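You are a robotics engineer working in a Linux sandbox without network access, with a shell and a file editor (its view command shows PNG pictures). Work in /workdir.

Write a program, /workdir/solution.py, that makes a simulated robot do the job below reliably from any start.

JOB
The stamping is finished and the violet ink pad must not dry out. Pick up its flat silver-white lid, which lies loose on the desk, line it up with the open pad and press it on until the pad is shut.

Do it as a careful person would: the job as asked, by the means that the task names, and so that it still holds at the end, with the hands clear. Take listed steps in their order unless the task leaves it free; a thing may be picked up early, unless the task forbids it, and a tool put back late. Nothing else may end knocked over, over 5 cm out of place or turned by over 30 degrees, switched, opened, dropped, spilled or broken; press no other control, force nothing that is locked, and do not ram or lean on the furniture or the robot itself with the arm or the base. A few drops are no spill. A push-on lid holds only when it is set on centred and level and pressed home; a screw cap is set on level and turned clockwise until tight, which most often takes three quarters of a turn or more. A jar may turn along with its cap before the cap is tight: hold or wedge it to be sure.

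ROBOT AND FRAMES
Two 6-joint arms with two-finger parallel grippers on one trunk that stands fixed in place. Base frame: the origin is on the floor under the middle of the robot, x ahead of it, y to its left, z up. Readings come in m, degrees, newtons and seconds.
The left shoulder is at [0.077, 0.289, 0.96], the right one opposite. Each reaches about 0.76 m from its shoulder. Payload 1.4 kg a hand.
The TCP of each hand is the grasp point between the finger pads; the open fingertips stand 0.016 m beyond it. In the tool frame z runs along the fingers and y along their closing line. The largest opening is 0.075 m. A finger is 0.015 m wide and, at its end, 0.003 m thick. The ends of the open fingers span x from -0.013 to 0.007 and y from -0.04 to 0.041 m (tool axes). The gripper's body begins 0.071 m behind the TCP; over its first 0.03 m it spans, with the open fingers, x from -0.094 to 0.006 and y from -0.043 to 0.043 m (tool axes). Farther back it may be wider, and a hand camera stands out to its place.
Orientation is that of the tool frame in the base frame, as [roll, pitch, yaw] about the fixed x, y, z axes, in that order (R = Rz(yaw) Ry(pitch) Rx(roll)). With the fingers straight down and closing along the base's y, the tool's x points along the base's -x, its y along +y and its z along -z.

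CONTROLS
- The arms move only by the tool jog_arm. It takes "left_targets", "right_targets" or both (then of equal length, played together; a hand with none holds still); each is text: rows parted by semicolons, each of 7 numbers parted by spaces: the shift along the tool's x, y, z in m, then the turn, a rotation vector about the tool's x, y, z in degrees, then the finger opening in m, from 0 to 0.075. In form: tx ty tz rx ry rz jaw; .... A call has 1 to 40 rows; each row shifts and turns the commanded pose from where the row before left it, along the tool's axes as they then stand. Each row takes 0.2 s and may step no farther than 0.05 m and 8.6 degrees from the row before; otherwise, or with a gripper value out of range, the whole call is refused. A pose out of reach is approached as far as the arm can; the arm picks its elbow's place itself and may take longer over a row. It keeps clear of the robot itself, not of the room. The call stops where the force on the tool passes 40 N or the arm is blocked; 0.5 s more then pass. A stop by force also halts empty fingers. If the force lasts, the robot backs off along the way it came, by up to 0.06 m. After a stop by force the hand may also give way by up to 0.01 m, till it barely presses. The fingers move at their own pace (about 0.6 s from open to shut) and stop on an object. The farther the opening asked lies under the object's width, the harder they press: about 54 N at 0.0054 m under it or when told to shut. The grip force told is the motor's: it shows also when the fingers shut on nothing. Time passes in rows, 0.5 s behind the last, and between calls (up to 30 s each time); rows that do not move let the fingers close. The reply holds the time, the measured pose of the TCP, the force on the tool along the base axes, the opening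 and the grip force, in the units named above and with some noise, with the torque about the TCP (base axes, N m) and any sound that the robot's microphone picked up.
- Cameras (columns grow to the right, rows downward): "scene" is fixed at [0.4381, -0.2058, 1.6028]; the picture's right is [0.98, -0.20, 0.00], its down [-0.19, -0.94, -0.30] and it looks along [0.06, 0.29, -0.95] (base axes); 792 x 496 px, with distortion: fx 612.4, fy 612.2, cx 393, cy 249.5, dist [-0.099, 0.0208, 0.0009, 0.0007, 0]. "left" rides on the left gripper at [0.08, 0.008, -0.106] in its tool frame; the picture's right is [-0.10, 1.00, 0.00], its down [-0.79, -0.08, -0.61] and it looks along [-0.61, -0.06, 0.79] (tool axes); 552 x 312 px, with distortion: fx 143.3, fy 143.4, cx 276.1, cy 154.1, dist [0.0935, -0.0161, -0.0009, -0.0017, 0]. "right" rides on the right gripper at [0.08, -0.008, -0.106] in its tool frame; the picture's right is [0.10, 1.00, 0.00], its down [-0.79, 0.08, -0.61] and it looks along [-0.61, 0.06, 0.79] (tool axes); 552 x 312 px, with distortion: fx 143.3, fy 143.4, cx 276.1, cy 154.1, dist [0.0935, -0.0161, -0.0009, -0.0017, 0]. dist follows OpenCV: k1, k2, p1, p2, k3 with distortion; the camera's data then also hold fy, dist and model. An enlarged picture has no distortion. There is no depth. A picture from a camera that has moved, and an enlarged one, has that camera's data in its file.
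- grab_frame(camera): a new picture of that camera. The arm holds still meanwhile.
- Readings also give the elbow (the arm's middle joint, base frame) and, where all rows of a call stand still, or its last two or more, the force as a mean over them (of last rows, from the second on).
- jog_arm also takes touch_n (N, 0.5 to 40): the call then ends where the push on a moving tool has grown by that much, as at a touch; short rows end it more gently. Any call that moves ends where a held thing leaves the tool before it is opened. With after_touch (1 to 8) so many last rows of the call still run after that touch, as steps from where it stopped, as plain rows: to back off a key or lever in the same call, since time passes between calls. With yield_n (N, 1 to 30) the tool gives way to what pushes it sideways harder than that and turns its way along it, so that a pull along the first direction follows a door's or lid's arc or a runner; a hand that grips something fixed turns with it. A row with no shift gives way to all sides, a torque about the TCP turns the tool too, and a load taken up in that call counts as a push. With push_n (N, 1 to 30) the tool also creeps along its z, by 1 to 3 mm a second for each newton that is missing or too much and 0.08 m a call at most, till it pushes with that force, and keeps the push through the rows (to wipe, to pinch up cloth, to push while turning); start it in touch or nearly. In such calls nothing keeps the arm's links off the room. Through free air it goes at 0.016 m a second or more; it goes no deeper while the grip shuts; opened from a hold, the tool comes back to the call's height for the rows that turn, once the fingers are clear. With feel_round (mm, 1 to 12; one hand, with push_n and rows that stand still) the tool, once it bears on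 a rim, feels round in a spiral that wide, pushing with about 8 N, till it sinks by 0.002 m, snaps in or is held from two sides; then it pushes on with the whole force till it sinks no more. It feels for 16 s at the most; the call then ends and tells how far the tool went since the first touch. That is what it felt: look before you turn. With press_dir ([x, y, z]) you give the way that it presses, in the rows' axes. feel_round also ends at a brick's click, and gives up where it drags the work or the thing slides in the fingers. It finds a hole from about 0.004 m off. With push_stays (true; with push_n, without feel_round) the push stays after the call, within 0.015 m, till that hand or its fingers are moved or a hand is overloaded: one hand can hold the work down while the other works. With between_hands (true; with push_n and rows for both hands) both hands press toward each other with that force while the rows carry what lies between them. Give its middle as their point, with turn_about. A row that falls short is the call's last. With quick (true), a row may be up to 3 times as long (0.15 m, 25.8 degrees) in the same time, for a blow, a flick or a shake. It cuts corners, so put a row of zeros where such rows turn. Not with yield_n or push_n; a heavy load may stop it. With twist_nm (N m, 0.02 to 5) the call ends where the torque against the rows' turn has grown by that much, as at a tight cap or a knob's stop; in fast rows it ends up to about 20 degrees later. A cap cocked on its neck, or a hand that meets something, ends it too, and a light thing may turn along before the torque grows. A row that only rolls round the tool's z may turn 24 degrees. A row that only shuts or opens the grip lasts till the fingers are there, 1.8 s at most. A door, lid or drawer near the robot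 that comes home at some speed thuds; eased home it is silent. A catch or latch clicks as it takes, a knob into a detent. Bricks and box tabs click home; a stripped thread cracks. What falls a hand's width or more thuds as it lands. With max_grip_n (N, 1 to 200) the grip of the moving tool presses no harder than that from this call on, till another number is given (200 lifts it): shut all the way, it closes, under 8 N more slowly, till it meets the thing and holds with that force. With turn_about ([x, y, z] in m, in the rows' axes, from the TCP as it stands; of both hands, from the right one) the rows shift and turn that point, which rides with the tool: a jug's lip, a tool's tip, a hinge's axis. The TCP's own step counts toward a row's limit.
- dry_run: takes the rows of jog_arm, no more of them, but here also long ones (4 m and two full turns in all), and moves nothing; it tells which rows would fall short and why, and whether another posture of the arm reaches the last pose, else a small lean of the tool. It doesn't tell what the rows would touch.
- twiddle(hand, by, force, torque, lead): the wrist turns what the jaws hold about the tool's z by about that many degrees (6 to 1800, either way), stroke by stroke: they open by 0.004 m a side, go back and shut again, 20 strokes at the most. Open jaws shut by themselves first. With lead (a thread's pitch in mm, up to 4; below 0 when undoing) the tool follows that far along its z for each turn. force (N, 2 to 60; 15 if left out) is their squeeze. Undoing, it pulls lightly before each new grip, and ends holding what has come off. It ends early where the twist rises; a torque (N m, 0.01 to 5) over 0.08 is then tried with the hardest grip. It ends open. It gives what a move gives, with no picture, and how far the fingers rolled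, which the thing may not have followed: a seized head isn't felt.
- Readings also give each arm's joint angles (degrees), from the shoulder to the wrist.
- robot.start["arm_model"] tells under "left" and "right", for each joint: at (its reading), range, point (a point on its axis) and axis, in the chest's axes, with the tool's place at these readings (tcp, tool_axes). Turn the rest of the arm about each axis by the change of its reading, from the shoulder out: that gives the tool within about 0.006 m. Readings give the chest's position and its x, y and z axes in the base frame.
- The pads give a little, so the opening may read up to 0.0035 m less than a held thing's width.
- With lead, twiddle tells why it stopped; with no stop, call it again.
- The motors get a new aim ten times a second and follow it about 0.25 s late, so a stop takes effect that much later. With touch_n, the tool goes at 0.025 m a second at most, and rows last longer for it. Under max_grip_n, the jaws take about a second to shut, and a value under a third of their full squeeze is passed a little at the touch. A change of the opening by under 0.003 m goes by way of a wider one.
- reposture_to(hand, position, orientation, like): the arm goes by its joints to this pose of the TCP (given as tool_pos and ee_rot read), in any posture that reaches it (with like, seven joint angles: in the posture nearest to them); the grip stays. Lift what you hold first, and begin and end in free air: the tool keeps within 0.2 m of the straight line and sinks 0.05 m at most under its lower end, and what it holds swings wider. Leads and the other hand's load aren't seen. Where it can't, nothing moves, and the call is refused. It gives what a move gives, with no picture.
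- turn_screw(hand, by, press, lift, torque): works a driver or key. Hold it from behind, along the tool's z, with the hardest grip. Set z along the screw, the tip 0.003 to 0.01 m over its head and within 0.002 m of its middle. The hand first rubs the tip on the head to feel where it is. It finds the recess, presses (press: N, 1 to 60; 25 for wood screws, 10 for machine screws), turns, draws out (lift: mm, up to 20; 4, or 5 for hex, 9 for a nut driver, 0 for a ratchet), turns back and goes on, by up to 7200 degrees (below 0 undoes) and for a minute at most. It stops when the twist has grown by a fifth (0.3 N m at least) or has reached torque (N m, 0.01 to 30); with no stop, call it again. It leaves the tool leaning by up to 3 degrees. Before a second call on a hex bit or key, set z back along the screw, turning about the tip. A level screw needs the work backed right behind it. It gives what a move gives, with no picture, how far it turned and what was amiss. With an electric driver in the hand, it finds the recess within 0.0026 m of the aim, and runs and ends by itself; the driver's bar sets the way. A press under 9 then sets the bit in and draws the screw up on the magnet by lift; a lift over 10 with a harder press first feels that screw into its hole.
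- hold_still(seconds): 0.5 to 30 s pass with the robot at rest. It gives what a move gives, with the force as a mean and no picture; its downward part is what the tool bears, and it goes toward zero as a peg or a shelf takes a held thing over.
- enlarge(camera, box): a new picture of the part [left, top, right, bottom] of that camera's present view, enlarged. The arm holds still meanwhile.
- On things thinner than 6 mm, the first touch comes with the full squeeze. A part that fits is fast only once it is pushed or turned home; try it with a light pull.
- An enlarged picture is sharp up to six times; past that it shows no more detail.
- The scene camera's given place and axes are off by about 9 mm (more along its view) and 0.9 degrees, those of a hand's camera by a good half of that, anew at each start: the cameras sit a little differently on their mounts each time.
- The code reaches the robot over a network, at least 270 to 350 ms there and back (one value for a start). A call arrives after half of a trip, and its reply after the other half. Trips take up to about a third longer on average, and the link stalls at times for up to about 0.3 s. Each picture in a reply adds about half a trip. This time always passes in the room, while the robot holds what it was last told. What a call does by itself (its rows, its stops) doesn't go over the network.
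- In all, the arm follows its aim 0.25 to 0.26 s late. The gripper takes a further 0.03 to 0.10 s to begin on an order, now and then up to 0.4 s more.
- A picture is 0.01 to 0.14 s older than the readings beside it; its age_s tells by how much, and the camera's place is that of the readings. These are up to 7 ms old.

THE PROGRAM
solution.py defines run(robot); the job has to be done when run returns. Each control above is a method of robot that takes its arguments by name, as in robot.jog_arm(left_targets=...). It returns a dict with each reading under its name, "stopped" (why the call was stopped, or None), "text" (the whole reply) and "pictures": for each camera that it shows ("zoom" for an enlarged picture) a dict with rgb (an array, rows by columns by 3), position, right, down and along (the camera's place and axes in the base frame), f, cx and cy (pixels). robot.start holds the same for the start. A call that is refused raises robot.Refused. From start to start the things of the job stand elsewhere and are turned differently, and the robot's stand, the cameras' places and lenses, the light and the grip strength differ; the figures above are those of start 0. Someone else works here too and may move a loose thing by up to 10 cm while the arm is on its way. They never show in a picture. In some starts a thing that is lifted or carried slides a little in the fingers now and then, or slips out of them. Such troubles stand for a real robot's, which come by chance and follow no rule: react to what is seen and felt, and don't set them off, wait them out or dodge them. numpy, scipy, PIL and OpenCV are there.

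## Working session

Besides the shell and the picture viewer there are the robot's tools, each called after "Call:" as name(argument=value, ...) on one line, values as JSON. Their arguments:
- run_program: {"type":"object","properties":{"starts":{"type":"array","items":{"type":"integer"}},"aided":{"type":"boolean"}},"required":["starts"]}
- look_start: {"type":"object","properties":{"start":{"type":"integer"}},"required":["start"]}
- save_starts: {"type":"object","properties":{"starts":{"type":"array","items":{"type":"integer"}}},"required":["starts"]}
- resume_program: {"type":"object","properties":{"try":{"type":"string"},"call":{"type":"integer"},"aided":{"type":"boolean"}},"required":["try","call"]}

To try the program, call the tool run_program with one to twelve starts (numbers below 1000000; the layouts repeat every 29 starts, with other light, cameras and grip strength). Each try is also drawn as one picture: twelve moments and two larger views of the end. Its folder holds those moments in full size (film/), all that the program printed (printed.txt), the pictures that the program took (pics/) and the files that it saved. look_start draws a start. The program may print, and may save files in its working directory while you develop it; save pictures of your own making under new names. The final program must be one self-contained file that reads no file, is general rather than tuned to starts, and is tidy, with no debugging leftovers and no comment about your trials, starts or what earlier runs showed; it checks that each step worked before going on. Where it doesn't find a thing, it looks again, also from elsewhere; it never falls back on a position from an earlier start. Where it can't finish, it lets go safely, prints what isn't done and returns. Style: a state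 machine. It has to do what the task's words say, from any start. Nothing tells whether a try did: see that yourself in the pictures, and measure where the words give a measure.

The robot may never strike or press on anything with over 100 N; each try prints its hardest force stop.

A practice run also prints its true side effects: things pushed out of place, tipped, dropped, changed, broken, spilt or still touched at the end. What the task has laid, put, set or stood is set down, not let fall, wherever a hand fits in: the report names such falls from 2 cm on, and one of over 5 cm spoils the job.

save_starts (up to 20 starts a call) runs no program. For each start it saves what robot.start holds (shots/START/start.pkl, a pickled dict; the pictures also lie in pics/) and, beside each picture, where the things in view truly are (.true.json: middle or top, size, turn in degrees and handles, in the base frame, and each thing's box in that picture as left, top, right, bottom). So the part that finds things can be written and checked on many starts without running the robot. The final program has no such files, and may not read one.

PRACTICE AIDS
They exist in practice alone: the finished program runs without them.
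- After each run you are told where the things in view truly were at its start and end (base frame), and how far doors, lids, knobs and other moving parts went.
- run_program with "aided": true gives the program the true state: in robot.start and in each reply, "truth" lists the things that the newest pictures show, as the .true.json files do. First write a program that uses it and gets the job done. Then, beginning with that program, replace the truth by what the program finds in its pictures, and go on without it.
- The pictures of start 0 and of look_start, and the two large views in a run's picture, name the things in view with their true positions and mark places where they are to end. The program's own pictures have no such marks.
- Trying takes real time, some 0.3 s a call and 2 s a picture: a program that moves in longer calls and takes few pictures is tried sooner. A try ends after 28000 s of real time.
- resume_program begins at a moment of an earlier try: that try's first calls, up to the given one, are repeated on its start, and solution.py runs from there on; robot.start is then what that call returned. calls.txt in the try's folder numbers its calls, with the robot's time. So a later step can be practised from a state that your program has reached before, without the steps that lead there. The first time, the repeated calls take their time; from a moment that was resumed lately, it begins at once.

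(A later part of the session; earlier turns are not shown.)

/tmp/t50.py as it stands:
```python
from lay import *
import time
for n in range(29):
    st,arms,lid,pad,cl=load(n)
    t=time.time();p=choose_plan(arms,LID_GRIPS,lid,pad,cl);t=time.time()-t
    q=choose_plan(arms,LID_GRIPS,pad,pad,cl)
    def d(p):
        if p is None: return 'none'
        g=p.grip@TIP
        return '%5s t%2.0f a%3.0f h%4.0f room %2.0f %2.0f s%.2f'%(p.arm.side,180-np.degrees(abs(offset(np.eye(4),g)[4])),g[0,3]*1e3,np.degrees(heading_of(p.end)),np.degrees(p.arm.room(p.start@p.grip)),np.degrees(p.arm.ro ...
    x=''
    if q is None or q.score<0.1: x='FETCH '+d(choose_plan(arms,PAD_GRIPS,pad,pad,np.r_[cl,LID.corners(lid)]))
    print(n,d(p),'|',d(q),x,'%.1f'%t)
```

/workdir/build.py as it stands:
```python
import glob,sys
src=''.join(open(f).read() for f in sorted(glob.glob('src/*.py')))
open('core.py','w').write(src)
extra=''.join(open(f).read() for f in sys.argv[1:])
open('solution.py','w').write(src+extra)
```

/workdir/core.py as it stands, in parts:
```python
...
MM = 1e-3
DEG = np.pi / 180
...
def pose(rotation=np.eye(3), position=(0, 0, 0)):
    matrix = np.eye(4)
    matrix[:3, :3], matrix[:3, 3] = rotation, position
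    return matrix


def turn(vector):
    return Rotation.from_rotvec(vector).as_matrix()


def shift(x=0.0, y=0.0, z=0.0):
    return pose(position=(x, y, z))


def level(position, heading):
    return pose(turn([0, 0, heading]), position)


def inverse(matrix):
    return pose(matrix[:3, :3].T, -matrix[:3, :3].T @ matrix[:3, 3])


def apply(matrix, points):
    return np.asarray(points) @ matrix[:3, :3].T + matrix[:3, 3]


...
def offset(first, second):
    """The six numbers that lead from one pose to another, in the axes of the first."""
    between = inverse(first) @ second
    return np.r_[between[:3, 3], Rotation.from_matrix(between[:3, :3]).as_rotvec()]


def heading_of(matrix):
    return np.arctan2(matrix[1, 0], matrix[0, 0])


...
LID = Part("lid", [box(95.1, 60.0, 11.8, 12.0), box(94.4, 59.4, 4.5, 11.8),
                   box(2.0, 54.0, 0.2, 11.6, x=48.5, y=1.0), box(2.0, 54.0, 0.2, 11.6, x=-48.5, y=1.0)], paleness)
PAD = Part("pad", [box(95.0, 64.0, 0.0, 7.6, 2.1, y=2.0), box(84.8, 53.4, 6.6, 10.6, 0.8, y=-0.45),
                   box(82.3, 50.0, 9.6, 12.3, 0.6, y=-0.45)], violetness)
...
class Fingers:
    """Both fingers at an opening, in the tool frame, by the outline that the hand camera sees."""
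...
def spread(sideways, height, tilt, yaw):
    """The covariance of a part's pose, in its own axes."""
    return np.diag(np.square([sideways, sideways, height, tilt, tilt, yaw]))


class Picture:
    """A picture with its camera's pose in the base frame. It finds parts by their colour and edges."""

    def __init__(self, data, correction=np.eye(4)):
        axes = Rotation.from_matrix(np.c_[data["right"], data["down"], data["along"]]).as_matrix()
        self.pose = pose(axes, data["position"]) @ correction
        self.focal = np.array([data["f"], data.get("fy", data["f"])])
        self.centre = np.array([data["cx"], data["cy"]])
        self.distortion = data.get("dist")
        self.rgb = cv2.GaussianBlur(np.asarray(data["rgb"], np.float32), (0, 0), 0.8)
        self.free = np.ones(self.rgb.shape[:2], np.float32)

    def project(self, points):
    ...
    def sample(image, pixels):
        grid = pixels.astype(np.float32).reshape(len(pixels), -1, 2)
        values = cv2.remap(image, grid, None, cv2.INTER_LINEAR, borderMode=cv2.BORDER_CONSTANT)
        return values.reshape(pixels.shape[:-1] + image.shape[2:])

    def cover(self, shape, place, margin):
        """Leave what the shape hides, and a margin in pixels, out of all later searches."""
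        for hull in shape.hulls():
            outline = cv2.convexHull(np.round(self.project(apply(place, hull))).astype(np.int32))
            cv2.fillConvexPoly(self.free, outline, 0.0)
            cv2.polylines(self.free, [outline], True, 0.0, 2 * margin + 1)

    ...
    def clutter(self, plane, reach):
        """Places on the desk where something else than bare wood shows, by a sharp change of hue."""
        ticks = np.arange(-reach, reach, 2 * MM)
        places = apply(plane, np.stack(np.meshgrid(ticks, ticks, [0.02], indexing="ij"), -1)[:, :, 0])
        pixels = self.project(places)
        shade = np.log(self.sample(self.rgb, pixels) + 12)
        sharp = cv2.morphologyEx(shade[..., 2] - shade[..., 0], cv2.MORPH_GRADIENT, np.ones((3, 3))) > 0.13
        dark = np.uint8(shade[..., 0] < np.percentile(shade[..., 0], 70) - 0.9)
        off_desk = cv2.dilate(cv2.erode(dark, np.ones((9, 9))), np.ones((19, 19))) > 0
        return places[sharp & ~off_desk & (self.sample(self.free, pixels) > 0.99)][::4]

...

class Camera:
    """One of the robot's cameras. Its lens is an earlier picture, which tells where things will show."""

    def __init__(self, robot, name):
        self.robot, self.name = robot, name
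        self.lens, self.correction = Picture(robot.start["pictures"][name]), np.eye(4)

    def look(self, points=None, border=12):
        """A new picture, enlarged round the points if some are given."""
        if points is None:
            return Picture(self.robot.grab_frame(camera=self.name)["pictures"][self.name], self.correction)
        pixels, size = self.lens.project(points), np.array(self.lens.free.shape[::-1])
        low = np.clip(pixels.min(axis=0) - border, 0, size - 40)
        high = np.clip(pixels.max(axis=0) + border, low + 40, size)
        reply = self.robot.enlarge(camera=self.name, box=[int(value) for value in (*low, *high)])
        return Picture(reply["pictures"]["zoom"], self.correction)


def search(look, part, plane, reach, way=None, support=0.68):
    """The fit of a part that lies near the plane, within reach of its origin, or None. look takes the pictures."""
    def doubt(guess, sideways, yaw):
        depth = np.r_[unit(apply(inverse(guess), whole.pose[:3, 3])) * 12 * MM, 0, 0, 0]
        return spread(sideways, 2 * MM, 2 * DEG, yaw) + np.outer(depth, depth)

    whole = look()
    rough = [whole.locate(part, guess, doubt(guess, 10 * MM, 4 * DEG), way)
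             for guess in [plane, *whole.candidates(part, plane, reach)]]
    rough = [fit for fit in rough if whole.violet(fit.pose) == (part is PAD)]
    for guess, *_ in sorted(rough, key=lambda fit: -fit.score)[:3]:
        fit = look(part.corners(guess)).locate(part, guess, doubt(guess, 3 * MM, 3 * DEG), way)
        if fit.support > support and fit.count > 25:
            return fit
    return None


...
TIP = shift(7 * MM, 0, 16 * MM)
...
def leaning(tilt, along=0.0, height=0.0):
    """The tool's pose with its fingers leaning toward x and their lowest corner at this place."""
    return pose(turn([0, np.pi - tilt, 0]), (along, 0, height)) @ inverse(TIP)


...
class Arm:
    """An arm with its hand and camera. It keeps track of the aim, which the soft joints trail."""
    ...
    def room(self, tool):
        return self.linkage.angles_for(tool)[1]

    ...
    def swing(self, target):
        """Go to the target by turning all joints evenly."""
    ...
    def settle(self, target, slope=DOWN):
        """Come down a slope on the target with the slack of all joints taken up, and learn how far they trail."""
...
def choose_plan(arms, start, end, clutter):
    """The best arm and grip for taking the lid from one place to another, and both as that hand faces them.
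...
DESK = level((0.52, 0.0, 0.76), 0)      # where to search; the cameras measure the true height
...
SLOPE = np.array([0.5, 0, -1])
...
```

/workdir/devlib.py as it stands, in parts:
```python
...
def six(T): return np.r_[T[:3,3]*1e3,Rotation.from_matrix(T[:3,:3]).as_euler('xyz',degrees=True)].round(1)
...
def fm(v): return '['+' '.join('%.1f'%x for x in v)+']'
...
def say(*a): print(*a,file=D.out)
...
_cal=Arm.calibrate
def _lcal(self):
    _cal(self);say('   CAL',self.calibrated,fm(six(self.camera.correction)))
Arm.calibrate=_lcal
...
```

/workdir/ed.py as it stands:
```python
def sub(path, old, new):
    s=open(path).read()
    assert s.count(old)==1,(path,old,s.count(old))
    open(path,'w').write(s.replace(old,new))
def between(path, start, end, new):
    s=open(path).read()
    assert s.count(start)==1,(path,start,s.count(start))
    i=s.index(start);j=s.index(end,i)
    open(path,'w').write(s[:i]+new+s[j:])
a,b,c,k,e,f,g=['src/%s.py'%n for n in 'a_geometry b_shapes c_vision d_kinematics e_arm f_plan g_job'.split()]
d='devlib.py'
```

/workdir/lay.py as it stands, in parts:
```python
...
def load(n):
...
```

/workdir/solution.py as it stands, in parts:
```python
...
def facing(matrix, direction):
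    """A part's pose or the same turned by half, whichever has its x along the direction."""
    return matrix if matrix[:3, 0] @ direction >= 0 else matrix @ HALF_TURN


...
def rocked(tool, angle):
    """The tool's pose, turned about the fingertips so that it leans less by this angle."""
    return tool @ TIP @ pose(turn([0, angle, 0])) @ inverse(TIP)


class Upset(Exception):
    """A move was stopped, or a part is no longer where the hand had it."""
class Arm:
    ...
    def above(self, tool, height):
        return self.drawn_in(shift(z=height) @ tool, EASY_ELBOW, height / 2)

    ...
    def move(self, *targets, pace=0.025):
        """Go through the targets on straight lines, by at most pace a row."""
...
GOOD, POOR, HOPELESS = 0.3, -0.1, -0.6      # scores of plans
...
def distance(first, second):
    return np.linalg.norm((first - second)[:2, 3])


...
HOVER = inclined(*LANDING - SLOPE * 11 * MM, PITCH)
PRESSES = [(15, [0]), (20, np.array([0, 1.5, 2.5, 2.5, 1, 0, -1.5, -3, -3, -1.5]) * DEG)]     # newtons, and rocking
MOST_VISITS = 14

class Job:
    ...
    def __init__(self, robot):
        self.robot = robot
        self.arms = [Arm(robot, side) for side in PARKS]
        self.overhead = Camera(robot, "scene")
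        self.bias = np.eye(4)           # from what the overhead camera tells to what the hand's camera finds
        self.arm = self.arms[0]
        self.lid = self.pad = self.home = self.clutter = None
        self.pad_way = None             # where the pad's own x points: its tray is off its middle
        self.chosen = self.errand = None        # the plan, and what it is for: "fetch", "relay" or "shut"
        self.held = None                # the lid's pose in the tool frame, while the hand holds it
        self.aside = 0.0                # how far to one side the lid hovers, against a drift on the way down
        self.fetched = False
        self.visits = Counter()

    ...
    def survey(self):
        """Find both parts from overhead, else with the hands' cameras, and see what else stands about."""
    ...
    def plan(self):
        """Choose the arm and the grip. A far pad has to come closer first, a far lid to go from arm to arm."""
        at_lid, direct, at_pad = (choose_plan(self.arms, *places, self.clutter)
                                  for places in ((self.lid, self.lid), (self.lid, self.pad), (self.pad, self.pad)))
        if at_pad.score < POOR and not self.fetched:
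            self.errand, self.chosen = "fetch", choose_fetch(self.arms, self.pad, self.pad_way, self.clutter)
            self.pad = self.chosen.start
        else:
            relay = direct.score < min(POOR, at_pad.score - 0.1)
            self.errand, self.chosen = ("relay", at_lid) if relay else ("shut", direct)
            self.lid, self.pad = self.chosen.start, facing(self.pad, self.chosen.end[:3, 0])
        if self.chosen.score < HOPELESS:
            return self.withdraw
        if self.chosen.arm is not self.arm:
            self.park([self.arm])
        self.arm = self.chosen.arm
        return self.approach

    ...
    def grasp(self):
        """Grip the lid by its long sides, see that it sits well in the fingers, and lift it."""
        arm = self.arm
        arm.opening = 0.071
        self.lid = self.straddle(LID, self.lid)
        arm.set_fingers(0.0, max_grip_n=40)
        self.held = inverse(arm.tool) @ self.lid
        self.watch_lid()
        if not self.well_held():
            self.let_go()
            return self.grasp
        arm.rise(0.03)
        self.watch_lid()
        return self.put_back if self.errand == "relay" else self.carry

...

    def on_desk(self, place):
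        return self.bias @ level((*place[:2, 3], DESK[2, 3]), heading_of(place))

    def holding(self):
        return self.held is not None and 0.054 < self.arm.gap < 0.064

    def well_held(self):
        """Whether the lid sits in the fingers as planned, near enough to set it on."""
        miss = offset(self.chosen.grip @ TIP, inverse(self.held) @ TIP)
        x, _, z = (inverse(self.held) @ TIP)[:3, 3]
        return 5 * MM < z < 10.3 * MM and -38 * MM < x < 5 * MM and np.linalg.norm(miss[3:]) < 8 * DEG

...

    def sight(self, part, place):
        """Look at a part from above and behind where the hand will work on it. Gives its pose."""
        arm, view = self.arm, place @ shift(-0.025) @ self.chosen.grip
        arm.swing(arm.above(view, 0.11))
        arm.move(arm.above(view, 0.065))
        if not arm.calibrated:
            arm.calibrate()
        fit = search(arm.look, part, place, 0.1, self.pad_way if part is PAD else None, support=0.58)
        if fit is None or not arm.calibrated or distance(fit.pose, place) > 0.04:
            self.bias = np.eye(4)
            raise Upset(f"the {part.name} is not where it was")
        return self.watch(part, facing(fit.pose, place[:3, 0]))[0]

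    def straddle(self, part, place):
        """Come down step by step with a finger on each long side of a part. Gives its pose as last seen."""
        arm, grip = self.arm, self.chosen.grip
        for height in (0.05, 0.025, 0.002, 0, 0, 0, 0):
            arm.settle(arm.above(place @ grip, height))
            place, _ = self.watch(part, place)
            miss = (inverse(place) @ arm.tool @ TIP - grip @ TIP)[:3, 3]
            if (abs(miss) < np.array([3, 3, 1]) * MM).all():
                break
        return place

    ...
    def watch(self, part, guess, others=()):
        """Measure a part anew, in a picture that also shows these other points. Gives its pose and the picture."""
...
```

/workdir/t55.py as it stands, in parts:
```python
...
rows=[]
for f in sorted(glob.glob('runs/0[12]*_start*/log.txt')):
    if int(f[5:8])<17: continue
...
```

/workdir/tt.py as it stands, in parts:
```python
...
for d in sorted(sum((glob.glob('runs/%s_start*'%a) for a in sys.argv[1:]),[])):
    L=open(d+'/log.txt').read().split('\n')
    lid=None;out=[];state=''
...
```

```bash
cd /workdir && cat lay.py t50.py; cat > exp2.py <<'EOF'

def run(robot):
    np.set_printoptions(precision=2,suppress=True,linewidth=200)
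    arm=Arm(robot,'left')
    def show(t,r):
        T=pose(Rotation.from_euler('xyz',r['left_ee_rot'],degrees=True).as_matrix(),r['left_tool_pos'])
        x=''
        for k in ('left','zoom'):
            if k in r.get('pictures',{}):
                P=Picture(r['pictures'][k]).pose
                o=offset(T,P@inverse(arm.mount));x=str(np.r_[o[:3]*1e3,np.degrees(o[3:])])
        print(t,r.get('time'),T[:3,3]*1e3,r['left_ee_rot'],x)
    show('start',robot.start)
    show('grab',robot.grab_frame(camera='left'))
    show('grab',robot.grab_frame(camera='left'))
    place=level((0.417,-0.043,0.80),-62*DEG)@leaning(30*DEG,-0.005,0.008)
    arm.swing(shift(z=0.03)@place)
    for i in range(2):
        arm.settle(place,turn([0,0,-62*DEG])@SLOPE);print('arr',arm.tool[:3,3]*1e3)
        show('grab',robot.grab_frame(camera='left'))
        show('grab',robot.grab_frame(camera='left'))
        show('hold',robot.hold_still(seconds=1))
        show('grab',robot.grab_frame(camera='left'))
EOF
python3 build.py exp2.py
```

```text
import pickle,json,numpy as np
from core import *
np.set_printoptions(precision=1,suppress=True,linewidth=200)
class R:
    def __init__(s,st): s.start=st
def load(n):
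    st=pickle.load(open(f'shots/{n}/start.pkl','rb'));T={}
    for c in ('scene','left','right'):
        j=json.load(open(f'shots/{n}/pics/000_{c}.true.json'))
        for t in (j if isinstance(j,list) else j['things']): T[t['name']]=t
    def P(t): return level((*t['centre'][:2],0.76),np.radians(t['yaw']+90))
    lid=P(T['lid of the violet ink pad']) if 'lid of the violet ink pad' in T else None
    pad=P(T['violet ink pad']) if 'violet ink pad' in T else None
    cl=[]
    if lid is not None:
        for dx,dy in ((.023,-.203),(.058,-.195),(.091,-.189)):
            for a in np.arange(0,6.28,.3): cl.append([lid[0,3]+dx+.014*np.cos(a),lid[1,3]+dy+.014*np.sin(a),.78])
    return st,[Arm(R(st),s) for s in ('left','right')],lid,pad,np.array(cl)
from lay import *
import time
def d(p):
    g=p.grip@TIP
    return '%5s t%2.0f a%3.0f h%4.0f room %2.0f %2.0f s%.2f'%(p.arm.side,180-np.degrees(abs(offset(np.eye(4),g)[4])),g[0,3]*1e3,np.degrees(heading_of(p.end)),np.degrees(p.arm.room(p.start@p.grip)),np.degrees(p.arm.room(p.end@p.grip)),p.score)
for n in (0,14,17,21,22,24):
    st,arms,lid,pad,cl=load(n)
    t=time.time();p=choose_plan(arms,lid,pad,cl);t=time.time()-t
    q=choose_plan(arms,pad,pad,cl)
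    print(n,d(p),'|',d(q),'%.1f'%t)
    if q.score<0.1:
        f=choose_fetch(arms,pad,pad[:3,0],cl);print('  FETCH',d(f),f.end[:3,3]*1e3)
        print('  then',d(choose_plan(arms,lid,f.end,cl)),'|',d(choose_plan(arms,f.end,f.end,cl)))
    t=time.time();s=choose_spot([(p.arm,p.grip),(q.arm,q.grip)],lid,pad,cl);print('  spot',(s-lid)[:2,3]*1e3,np.degrees(heading_of(s)),time.time()-t,d(choose_plan(arms,s,pad,cl)))
```

Call:
run_program(starts=[7], aided=true)

```text
start 7: the program crashed; ended at 1 s after 1 calls; force stops 0; side effects: none; picture: runs/028_start7/film.png
truly, at the start (base frame, m): violet ink pad middle [0.418, -0.048, 0.766], turned 28.0 degrees; teal smile stamp middle [0.503, -0.123, 0.782], turned -90.0 degrees; pink wink stamp middle [0.538, -0.115, 0.782], turned -50.0 degrees; lid of the violet ink pad middle [0.48, 0.08, 0.766], turned -90.0 degrees; cream heart stamp middle [0.571, -0.109, 0.782], turned -100.0 degrees; half stamped sheet middle [0.523, -0.241, 0.76], its own corners [[0.363, -0.155, 0.76], [0.389, -0.364, 0.76], [0.684, -0.327, 0.76], [0.658, -0.119, 0.761]], 100% lying open
truly, at the end (base frame, m): violet ink pad middle [0.418, -0.048, 0.766], turned 28.0 degrees; teal smile stamp middle [0.503, -0.123, 0.782], turned -90.0 degrees; pink wink stamp middle [0.538, -0.115, 0.782], turned -50.0 degrees; lid of the violet ink pad middle [0.48, 0.08, 0.766], turned -90.0 degrees; cream heart stamp middle [0.571, -0.109, 0.782], turned -100.0 degrees; half stamped sheet middle [0.523, -0.241, 0.76], its own corners [[0.363, -0.155, 0.76], [0.389, -0.364, 0.76], [0.684, -0.327, 0.76], [0.658, -0.119, 0.761]], 100% lying open
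start 0.0 [ 302.4  139.9 1015.6] [-179.9, -0.1, 179.9] [ 0.  0.  0. -0.  0.  0.]
Traceback (most recent call last):
  File "solution.py", line 1070, in run
    show('grab',robot.grab_frame(camera='left'))
    ~~~~^^^^^^^^^^^^^^^^^^^^^^^^^^^^^^^^^^^^^^^^
  File "solution.py", line 1062, in show
    T=pose(Rotation.from_euler('xyz',r['left_ee_rot'],degrees=True).as_matrix(),r['left_tool_pos'])
                                     ~^^^^^^^^^^^^^^^
KeyError: 'left_ee_rot'
```

```bash
cd /workdir && wc -l src/*.py && cat > exp2.py <<'EOF'

def run(robot):
    np.set_printoptions(precision=2,suppress=True,linewidth=200)
    arm=Arm(robot,'left')
    def show(t,r):
        if 'left_ee_rot' in r: print(t,r.get('time'),np.array(r['left_tool_pos'])*1e3,r['left_ee_rot'],r['left_joint angles'])
        for k in ('left','zoom'):
            if k in r.get('pictures',{}):
                T=Picture(r['pictures'][k]).pose@inverse(arm.mount)
                print(t,k,r.get('time'),T[:3,3]*1e3,Rotation.from_matrix(T[:3,:3]).as_euler('xyz',degrees=True))
    show('start',robot.start)
    show('grab',robot.grab_frame(camera='left'))
    place=level((0.417,-0.043,0.80),-62*DEG)@leaning(30*DEG,-0.005,0.008)
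    arm.swing(shift(z=0.03)@place)
    for i in range(2):
        arm.settle(place,turn([0,0,-62*DEG])@SLOPE);print('arr',arm.tool[:3,3]*1e3)
        show('grab',robot.grab_frame(camera='left'))
        show('zoom',robot.enlarge(camera='left',box=[200,50,350,200]))
        show('hold',robot.hold_still(seconds=1))
        show('grab',robot.grab_frame(camera='left'))
EOF
python3 build.py exp2.py
```

```text
   75 src/a_geometry.py
   91 src/b_shapes.py
  245 src/c_vision.py
   58 src/d_kinematics.py
  155 src/e_arm.py
   91 src/f_plan.py
  341 src/g_job.py
 1056 total
```

Call:
run_program(starts=[7], aided=true)

```text
start 7: the program ran to its end; ended at 16 s after 12 calls; force stops 0; side effects: none; picture: runs/029_start7/film.png
truly, at the start (base frame, m): violet ink pad middle [0.418, -0.048, 0.766], turned 28.0 degrees; teal smile stamp middle [0.503, -0.123, 0.782], turned -90.0 degrees; pink wink stamp middle [0.538, -0.115, 0.782], turned -50.0 degrees; lid of the violet ink pad middle [0.48, 0.08, 0.766], turned -90.0 degrees; cream heart stamp middle [0.571, -0.109, 0.782], turned -100.0 degrees; half stamped sheet middle [0.523, -0.241, 0.76], its own corners [[0.363, -0.155, 0.76], [0.389, -0.364, 0.76], [0.684, -0.327, 0.76], [0.658, -0.119, 0.761]], 100% lying open
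truly, at the end (base frame, m): violet ink pad middle [0.418, -0.048, 0.766], turned 28.0 degrees; lid of the violet ink pad middle [0.48, 0.08, 0.766], turned -90.0 degrees; teal smile stamp middle [0.503, -0.123, 0.782], turned -90.0 degrees; cover of the teal stamp middle [0.503, -0.123, 0.763], turned -90.0 degrees; pink wink stamp middle [0.538, -0.115, 0.782], turned -50.0 degrees; cover of the pink stamp middle [0.538, -0.115, 0.763], turned -50.0 degrees; cream heart stamp middle [0.571, -0.109, 0.782], turned -100.0 degrees; cover of the cream stamp middle [0.571, -0.109, 0.763], turned -100.0 degrees; half stamped sheet middle [0.523, -0.241, 0.76], its own corners [[0.363, -0.155, 0.76], [0.389, -0.364, 0.76], [0.684, -0.327, 0.76], [0.658, -0.119, 0.761]], 100% lying open
start 0.0 [ 302.4  139.9 1015.6] [-179.9, -0.1, 179.9] [29.1, 12.9, 0.0, 82.1, 85.0, 89.9, 29.0]
start left 0.0 [ 302.4  139.9 1015.6] [-179.9   -0.1  179.9]
grab left None [ 302.41  140.04 1015.61] [-179.89   -0.1   179.93]
arr [396.    3.3 859.7]
grab left None [394.92   2.5  860.16] [-175.38   23.82  131.76]
zoom zoom None [394.92   2.5  860.16] [-175.38   23.82  131.76]
hold 9.1 [396.    3.2 859.7] [-175.4, 23.9, 131.8] [39.2, 31.6, 0.0, 92.6, 32.9, 81.8, -8.3]
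grab left None [394.9    2.4  860.15] [-175.38   23.82  131.75]
arr [390.5  -8.  858. ]
grab left None [389.24  -8.69 858.03] [-175.53   24.47  127.95]
zoom zoom None [389.25  -8.69 858.15] [-175.53   24.47  127.95]
hold 15.0 [390.6  -8.2 857.5] [-175.6, 24.6, 128.0] [40.7, 32.2, 0.0, 92.2, 32.3, 80.9, -10.5]
grab left None [389.35  -8.91 858.18] [-175.54   24.49  127.94]
```

```bash
cd /workdir && python3 build.py && cat > t57.py <<'EOF'
from lay import *
import sys
def d(p):
    g=p.grip@TIP
    return '%5s t%2.0f a%3.0f h%4.0f room %2.0f %2.0f s%.2f'%(p.arm.side,180-np.degrees(abs(offset(np.eye(4),g)[4])),g[0,3]*1e3,np.degrees(heading_of(p.end)),np.degrees(p.arm.room(p.start@p.grip)),np.degrees(p.arm.room(p.end@p.grip)),p.score)
n=21
st,arms,lid,pad,cl=load(n)
lid=level((.5335,.0768,.76),0);pad=level((.5555,-.0219,.76),14*DEG)
P=Picture(st['pictures']['scene']);P.cover(LID,lid,9);P.cover(PAD,pad,9)
cl2=P.clutter(DESK,0.28)
for c in (cl,cl2):
    for a in arms: print(d(choose_plan([a],lid,lid,c)),'|',d(choose_plan([a],lid,pad,c)),'|',d(choose_plan([a],pad,pad,c)))
im=np.array(st['pictures']['scene']['rgb'])[:,:,::-1].copy();im=cv2.resize(im,None,fx=2,fy=2)
for u in P.project(cl2): cv2.circle(im,(int(u[0]*2),int(u[1]*2)),2,(0,0,255),-1)
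cv2.imwrite('mine/v.png',im)
EOF
python3 t57.py
```

```text
 left t30 a -5 h   0 room 56 56 s0.46 |  left t42 a-30 h  14 room 67 38 s0.20 |  left t42 a-30 h  14 room 38 38 s0.20
right t42 a-30 h   0 room 40 40 s0.25 | right t42 a-30 h  14 room 40 69 s0.25 | right t33 a -5 h  14 room 45 45 s0.44
 left t30 a -5 h   0 room 56 56 s0.46 |  left t36 a-30 h  14 room 71 28 s-0.23 |  left t36 a-30 h  14 room 28 28 s-0.22
right t36 a-30 h   0 room 30 30 s-0.17 | right t36 a-30 h  14 room 30 60 s-0.17 | right t30 a -5 h  14 room 39 39 s0.42
```

View /workdir/mine/v.png

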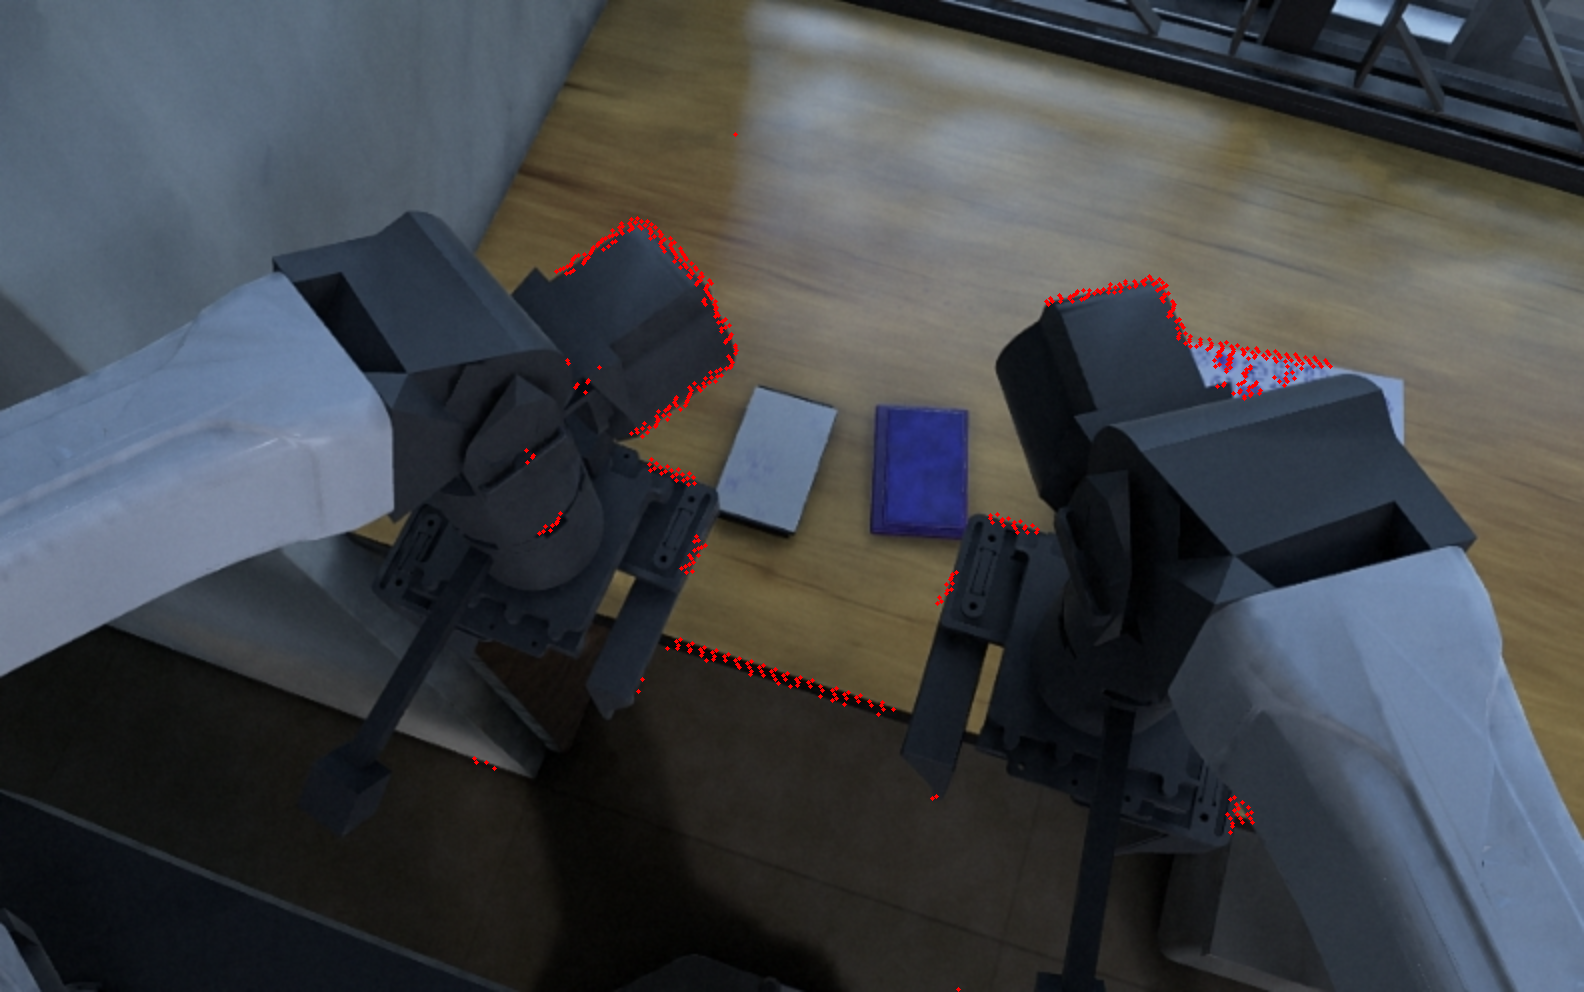

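```bash
cd /workdir && python3 - <<'EOF'
from ed import *
between(c,"        dark = np.uint8(shade","        return places[sharp",'''        dark = np.uint8(shade[..., 0] < np.percentile(shade[..., 0], 70) - 0.55)
        _, regions = cv2.connectedComponents(cv2.erode(dark, np.ones((9, 9))))
        off_desk = cv2.dilate(np.uint8(np.isin(regions, regions[0]) & (regions > 0)), np.ones((21, 21))) > 0
''')
sub(c,'''    def __init__(self, data, correction=np.eye(4)):
        axes = Rotation.from_matrix(np.c_[data["right"], data["down"], data["along"]]).as_matrix()
        self.pose = pose(axes, data["position"]) @ correction
''','''    def __init__(self, data):
        axes = Rotation.from_matrix(np.c_[data["right"], data["down"], data["along"]]).as_matrix()
        self.pose = pose(axes, data["position"])
''')
between(c,"class Camera:","def search(",'''class Camera:
    """One of the robot's cameras. Its lens is an earlier picture, which holds its pose and tells where things show."""

    def __init__(self, robot, name):
        self.robot, self.name, self.lens = robot, name, Picture(robot.start["pictures"][name])

    def look(self, points=None, border=12):
        """A new picture, enlarged round the points if some are given."""
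        if points is None:
            data = self.robot.grab_frame(camera=self.name)["pictures"][self.name]
        else:
            pixels, size = self.lens.project(points), np.array(self.lens.free.shape[::-1])
            low = np.clip(pixels.min(axis=0) - border, 0, size - 40)
            high = np.clip(pixels.max(axis=0) + border, low + 40, size)
            data = self.robot.enlarge(camera=self.name, box=[int(value) for value in (*low, *high)])["pictures"]["zoom"]
        picture = Picture(data)
        picture.pose = self.lens.pose
        return picture


''')
s=open(e).read();i=s.index("    def look(self, points=None, border=12):")
open(e,'w').write(s[:i]+'''    def look(self, points=None):
        """A picture from the hand's camera, without the fingers, enlarged round the points if some are given."""
        self.camera.lens.pose = self.tool @ self.mount
        picture = self.camera.look(points)
        picture.cover(Fingers(self.gap), self.tool, 5)
        return picture

    def calibrate(self):
        """Find from the open fingers' outline where the camera truly sits."""
        fingers, self.camera.lens.pose = Fingers(self.gap), self.tool @ self.mount
        picture = self.camera.look(apply(self.tool, np.concatenate(fingers.outlines)), 20)
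        fit = picture.fit(fingers, self.tool, spread(5 * MM, 5 * MM, 0.5 * DEG, 0.5 * DEG))
        if fit.support > 0.6:
            self.mount, self.calibrated = inverse(fit.pose) @ picture.pose, True
''')
sub(d,"_cal(self);say('   CAL',self.calibrated,fm(six(self.camera.correction)))","m=self.mount;_cal(self);say('   CAL',self.calibrated,fm(six(inverse(m)@self.mount)))")
EOF
grep -n "correction" src/*.py; python3 build.py; cat > t58.py <<'EOF'
from lay import *
import glob,os,sys
seen={}
for d in sorted(glob.glob('runs/0[12]*_start*')):
    n=int(d.split('start')[1]);p=sorted(glob.glob(d+'/pics/00[357]_scene.png'))
    if p and os.path.exists(d+'/log.txt'): seen[n]=(d,p[0])
tiles=[]
import re
for n,(d,p) in sorted(seen.items()):
    j=json.load(open(p[:-3]+'json'));j['rgb']=cv2.imread(p)[:,:,::-1];P=Picture(j)
    L=open(d+'/log.txt').read()
    for part in (LID,PAD):
        m=re.search(r'\d+ %s \[([^\]]*)\]'%part.name,L)
        if m: v=np.array(m[1].split(),float);P.cover(part,level(v[:3]*1e-3,v[5]*DEG),9)
    cl=P.clutter(DESK,0.28)
    t=np.arange(-.28,.28,.0028)
    G=apply(DESK,np.stack(np.meshgrid(-t,-t,[0.02],indexing='ij'),-1)[:,:,0])
    im=P.sample(P.rgb,P.project(G))[:,:,::-1];im=np.ascontiguousarray((255*np.clip(im/np.percentile(im,99),0,1)**.7).astype(np.uint8))
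    for x,y,_ in cl: im[int((.8-x)/.0028)%200,int((.28-y)/.0028)%200]=(0,0,255)
    cv2.putText(im,str(n),(2,14),0,.5,(0,255,255),1);tiles.append(im)
while len(tiles)%8: tiles.append(tiles[0]*0)
cv2.imwrite('mine/v.png',np.vstack([np.hstack(tiles[i:i+8]) for i in range(0,len(tiles),8)]))
EOF
python3 t58.py
```

```text
(no output)
```

View /workdir/mine/v.png

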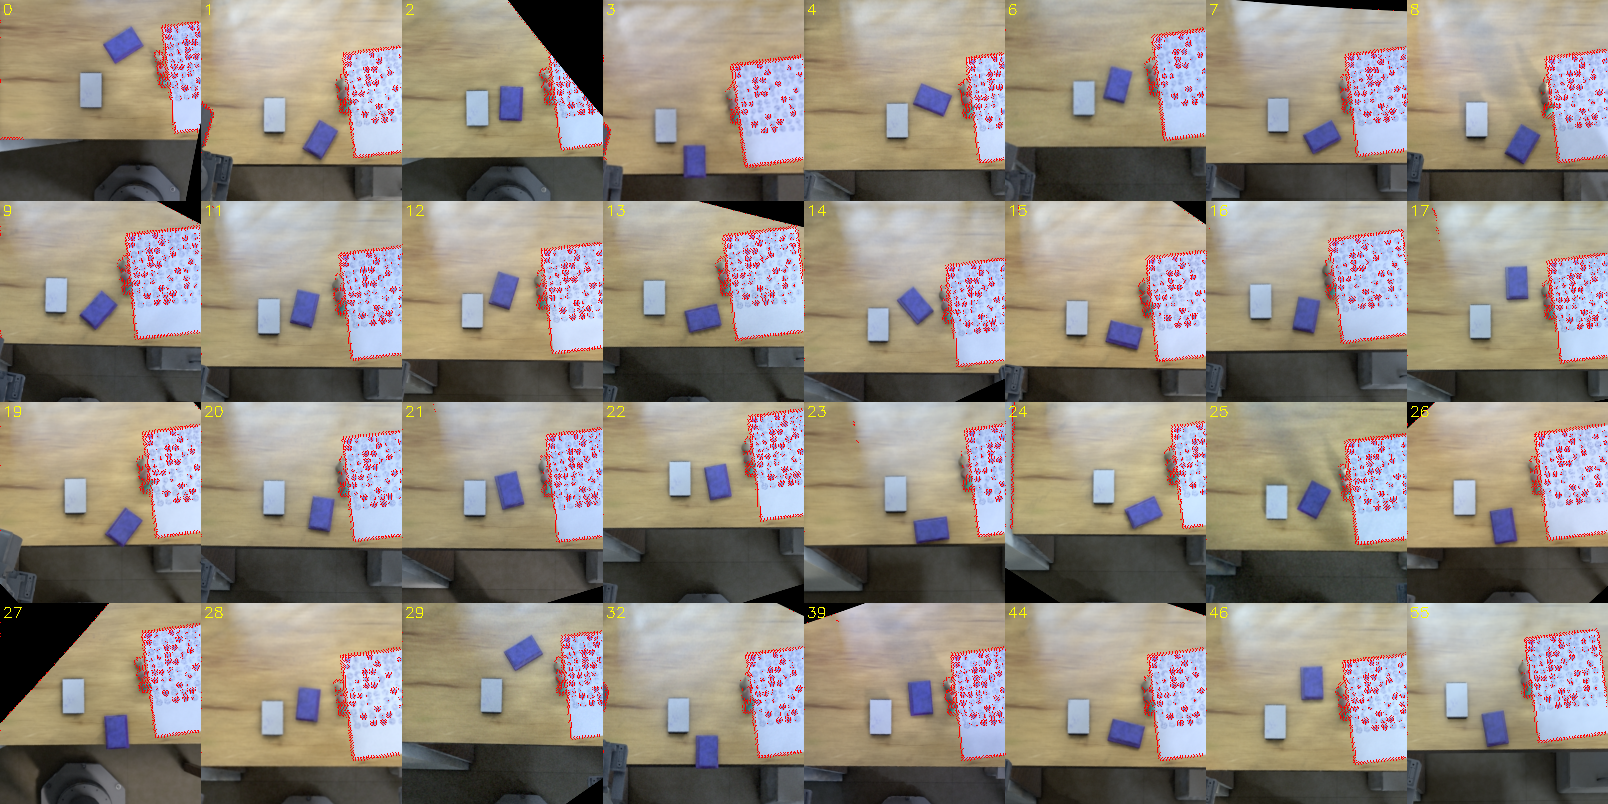

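```bash
cd /workdir && python3 - <<'EOF'
from ed import *
between(g,"    def sight(self, part, place):","    def straddle(",'''    def sight(self, part, place):
        """Look at a part from above and behind where the hand will work on it, else from higher up. Gives its pose.

        Far from its place, it may have been moved since the survey. So such a finding counts only if it repeats.
        """
        arm, view = self.arm, place @ shift(-0.025) @ self.chosen.grip
        arm.swing(arm.above(view, 0.11))
        for height, rocking in ((0.065, 0), (0.1, 12 * DEG), (0.14, 24 * DEG)):
            arm.move(arm.above(rocked(view, rocking), height))
            if not arm.calibrated:
                arm.calibrate()
            fit = search(arm.look, part, place, 0.12, self.pad_way if part is PAD else None, support=0.58)
            if fit and arm.calibrated:
                known, self.sighted[part] = (place, self.sighted.get(part, place)), fit.pose
                if min(distance(fit.pose, other) for other in known) > 0.035:
                    raise Upset(f"the {part.name} has been moved")
                return self.watch(part, facing(fit.pose, place[:3, 0]))[0]
        self.bias = np.eye(4)
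        raise Upset(f"the {part.name} is not in sight")

''')
between(g,"    def on_desk(self, place):","    def holding(",'''    def on_desk(self, place):
        """A pose from overhead, slid along the line of sight until it lies flat on the desk."""
        eye = self.overhead.lens.pose[:3, 3]
        ray = place[:3, 3] - eye
        return self.bias @ level(eye + ray * (DESK[2, 3] - eye[2]) / ray[2], heading_of(place))

''')
sub(g,"        self.fetched = False\n","        self.sighted = {}               # where the empty hand's camera last found each part\n        self.fetched = False\n")
sub(g,"            relay = direct.score < min(POOR, at_pad.score - 0.1)\n","            relay = direct.score < min(POOR, at_pad.score - 0.1) and self.visits[\"put_back\"] < 3\n")
sub(g,"return 5 * MM < z < 10.3 * MM","return 6 * MM < z < 10.3 * MM")
sub(g,"max_grip_n=40","max_grip_n=55")
between(g,"PRESSES = ","MOST_VISITS",'''ROCKING = np.array([0, 1.5, 2.5, 2.5, 1, 0, -1.5, -3, -3, -1.5]) * DEG
PRESSES = [(15, [0]), (18, ROCKING), (24, [0])]     # newtons, and the angles to rock by
''')
EOF
python3 build.py devlib.py && python3 -c "import ast;ast.parse(open('solution.py').read())"
```

```text
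(no output)
```

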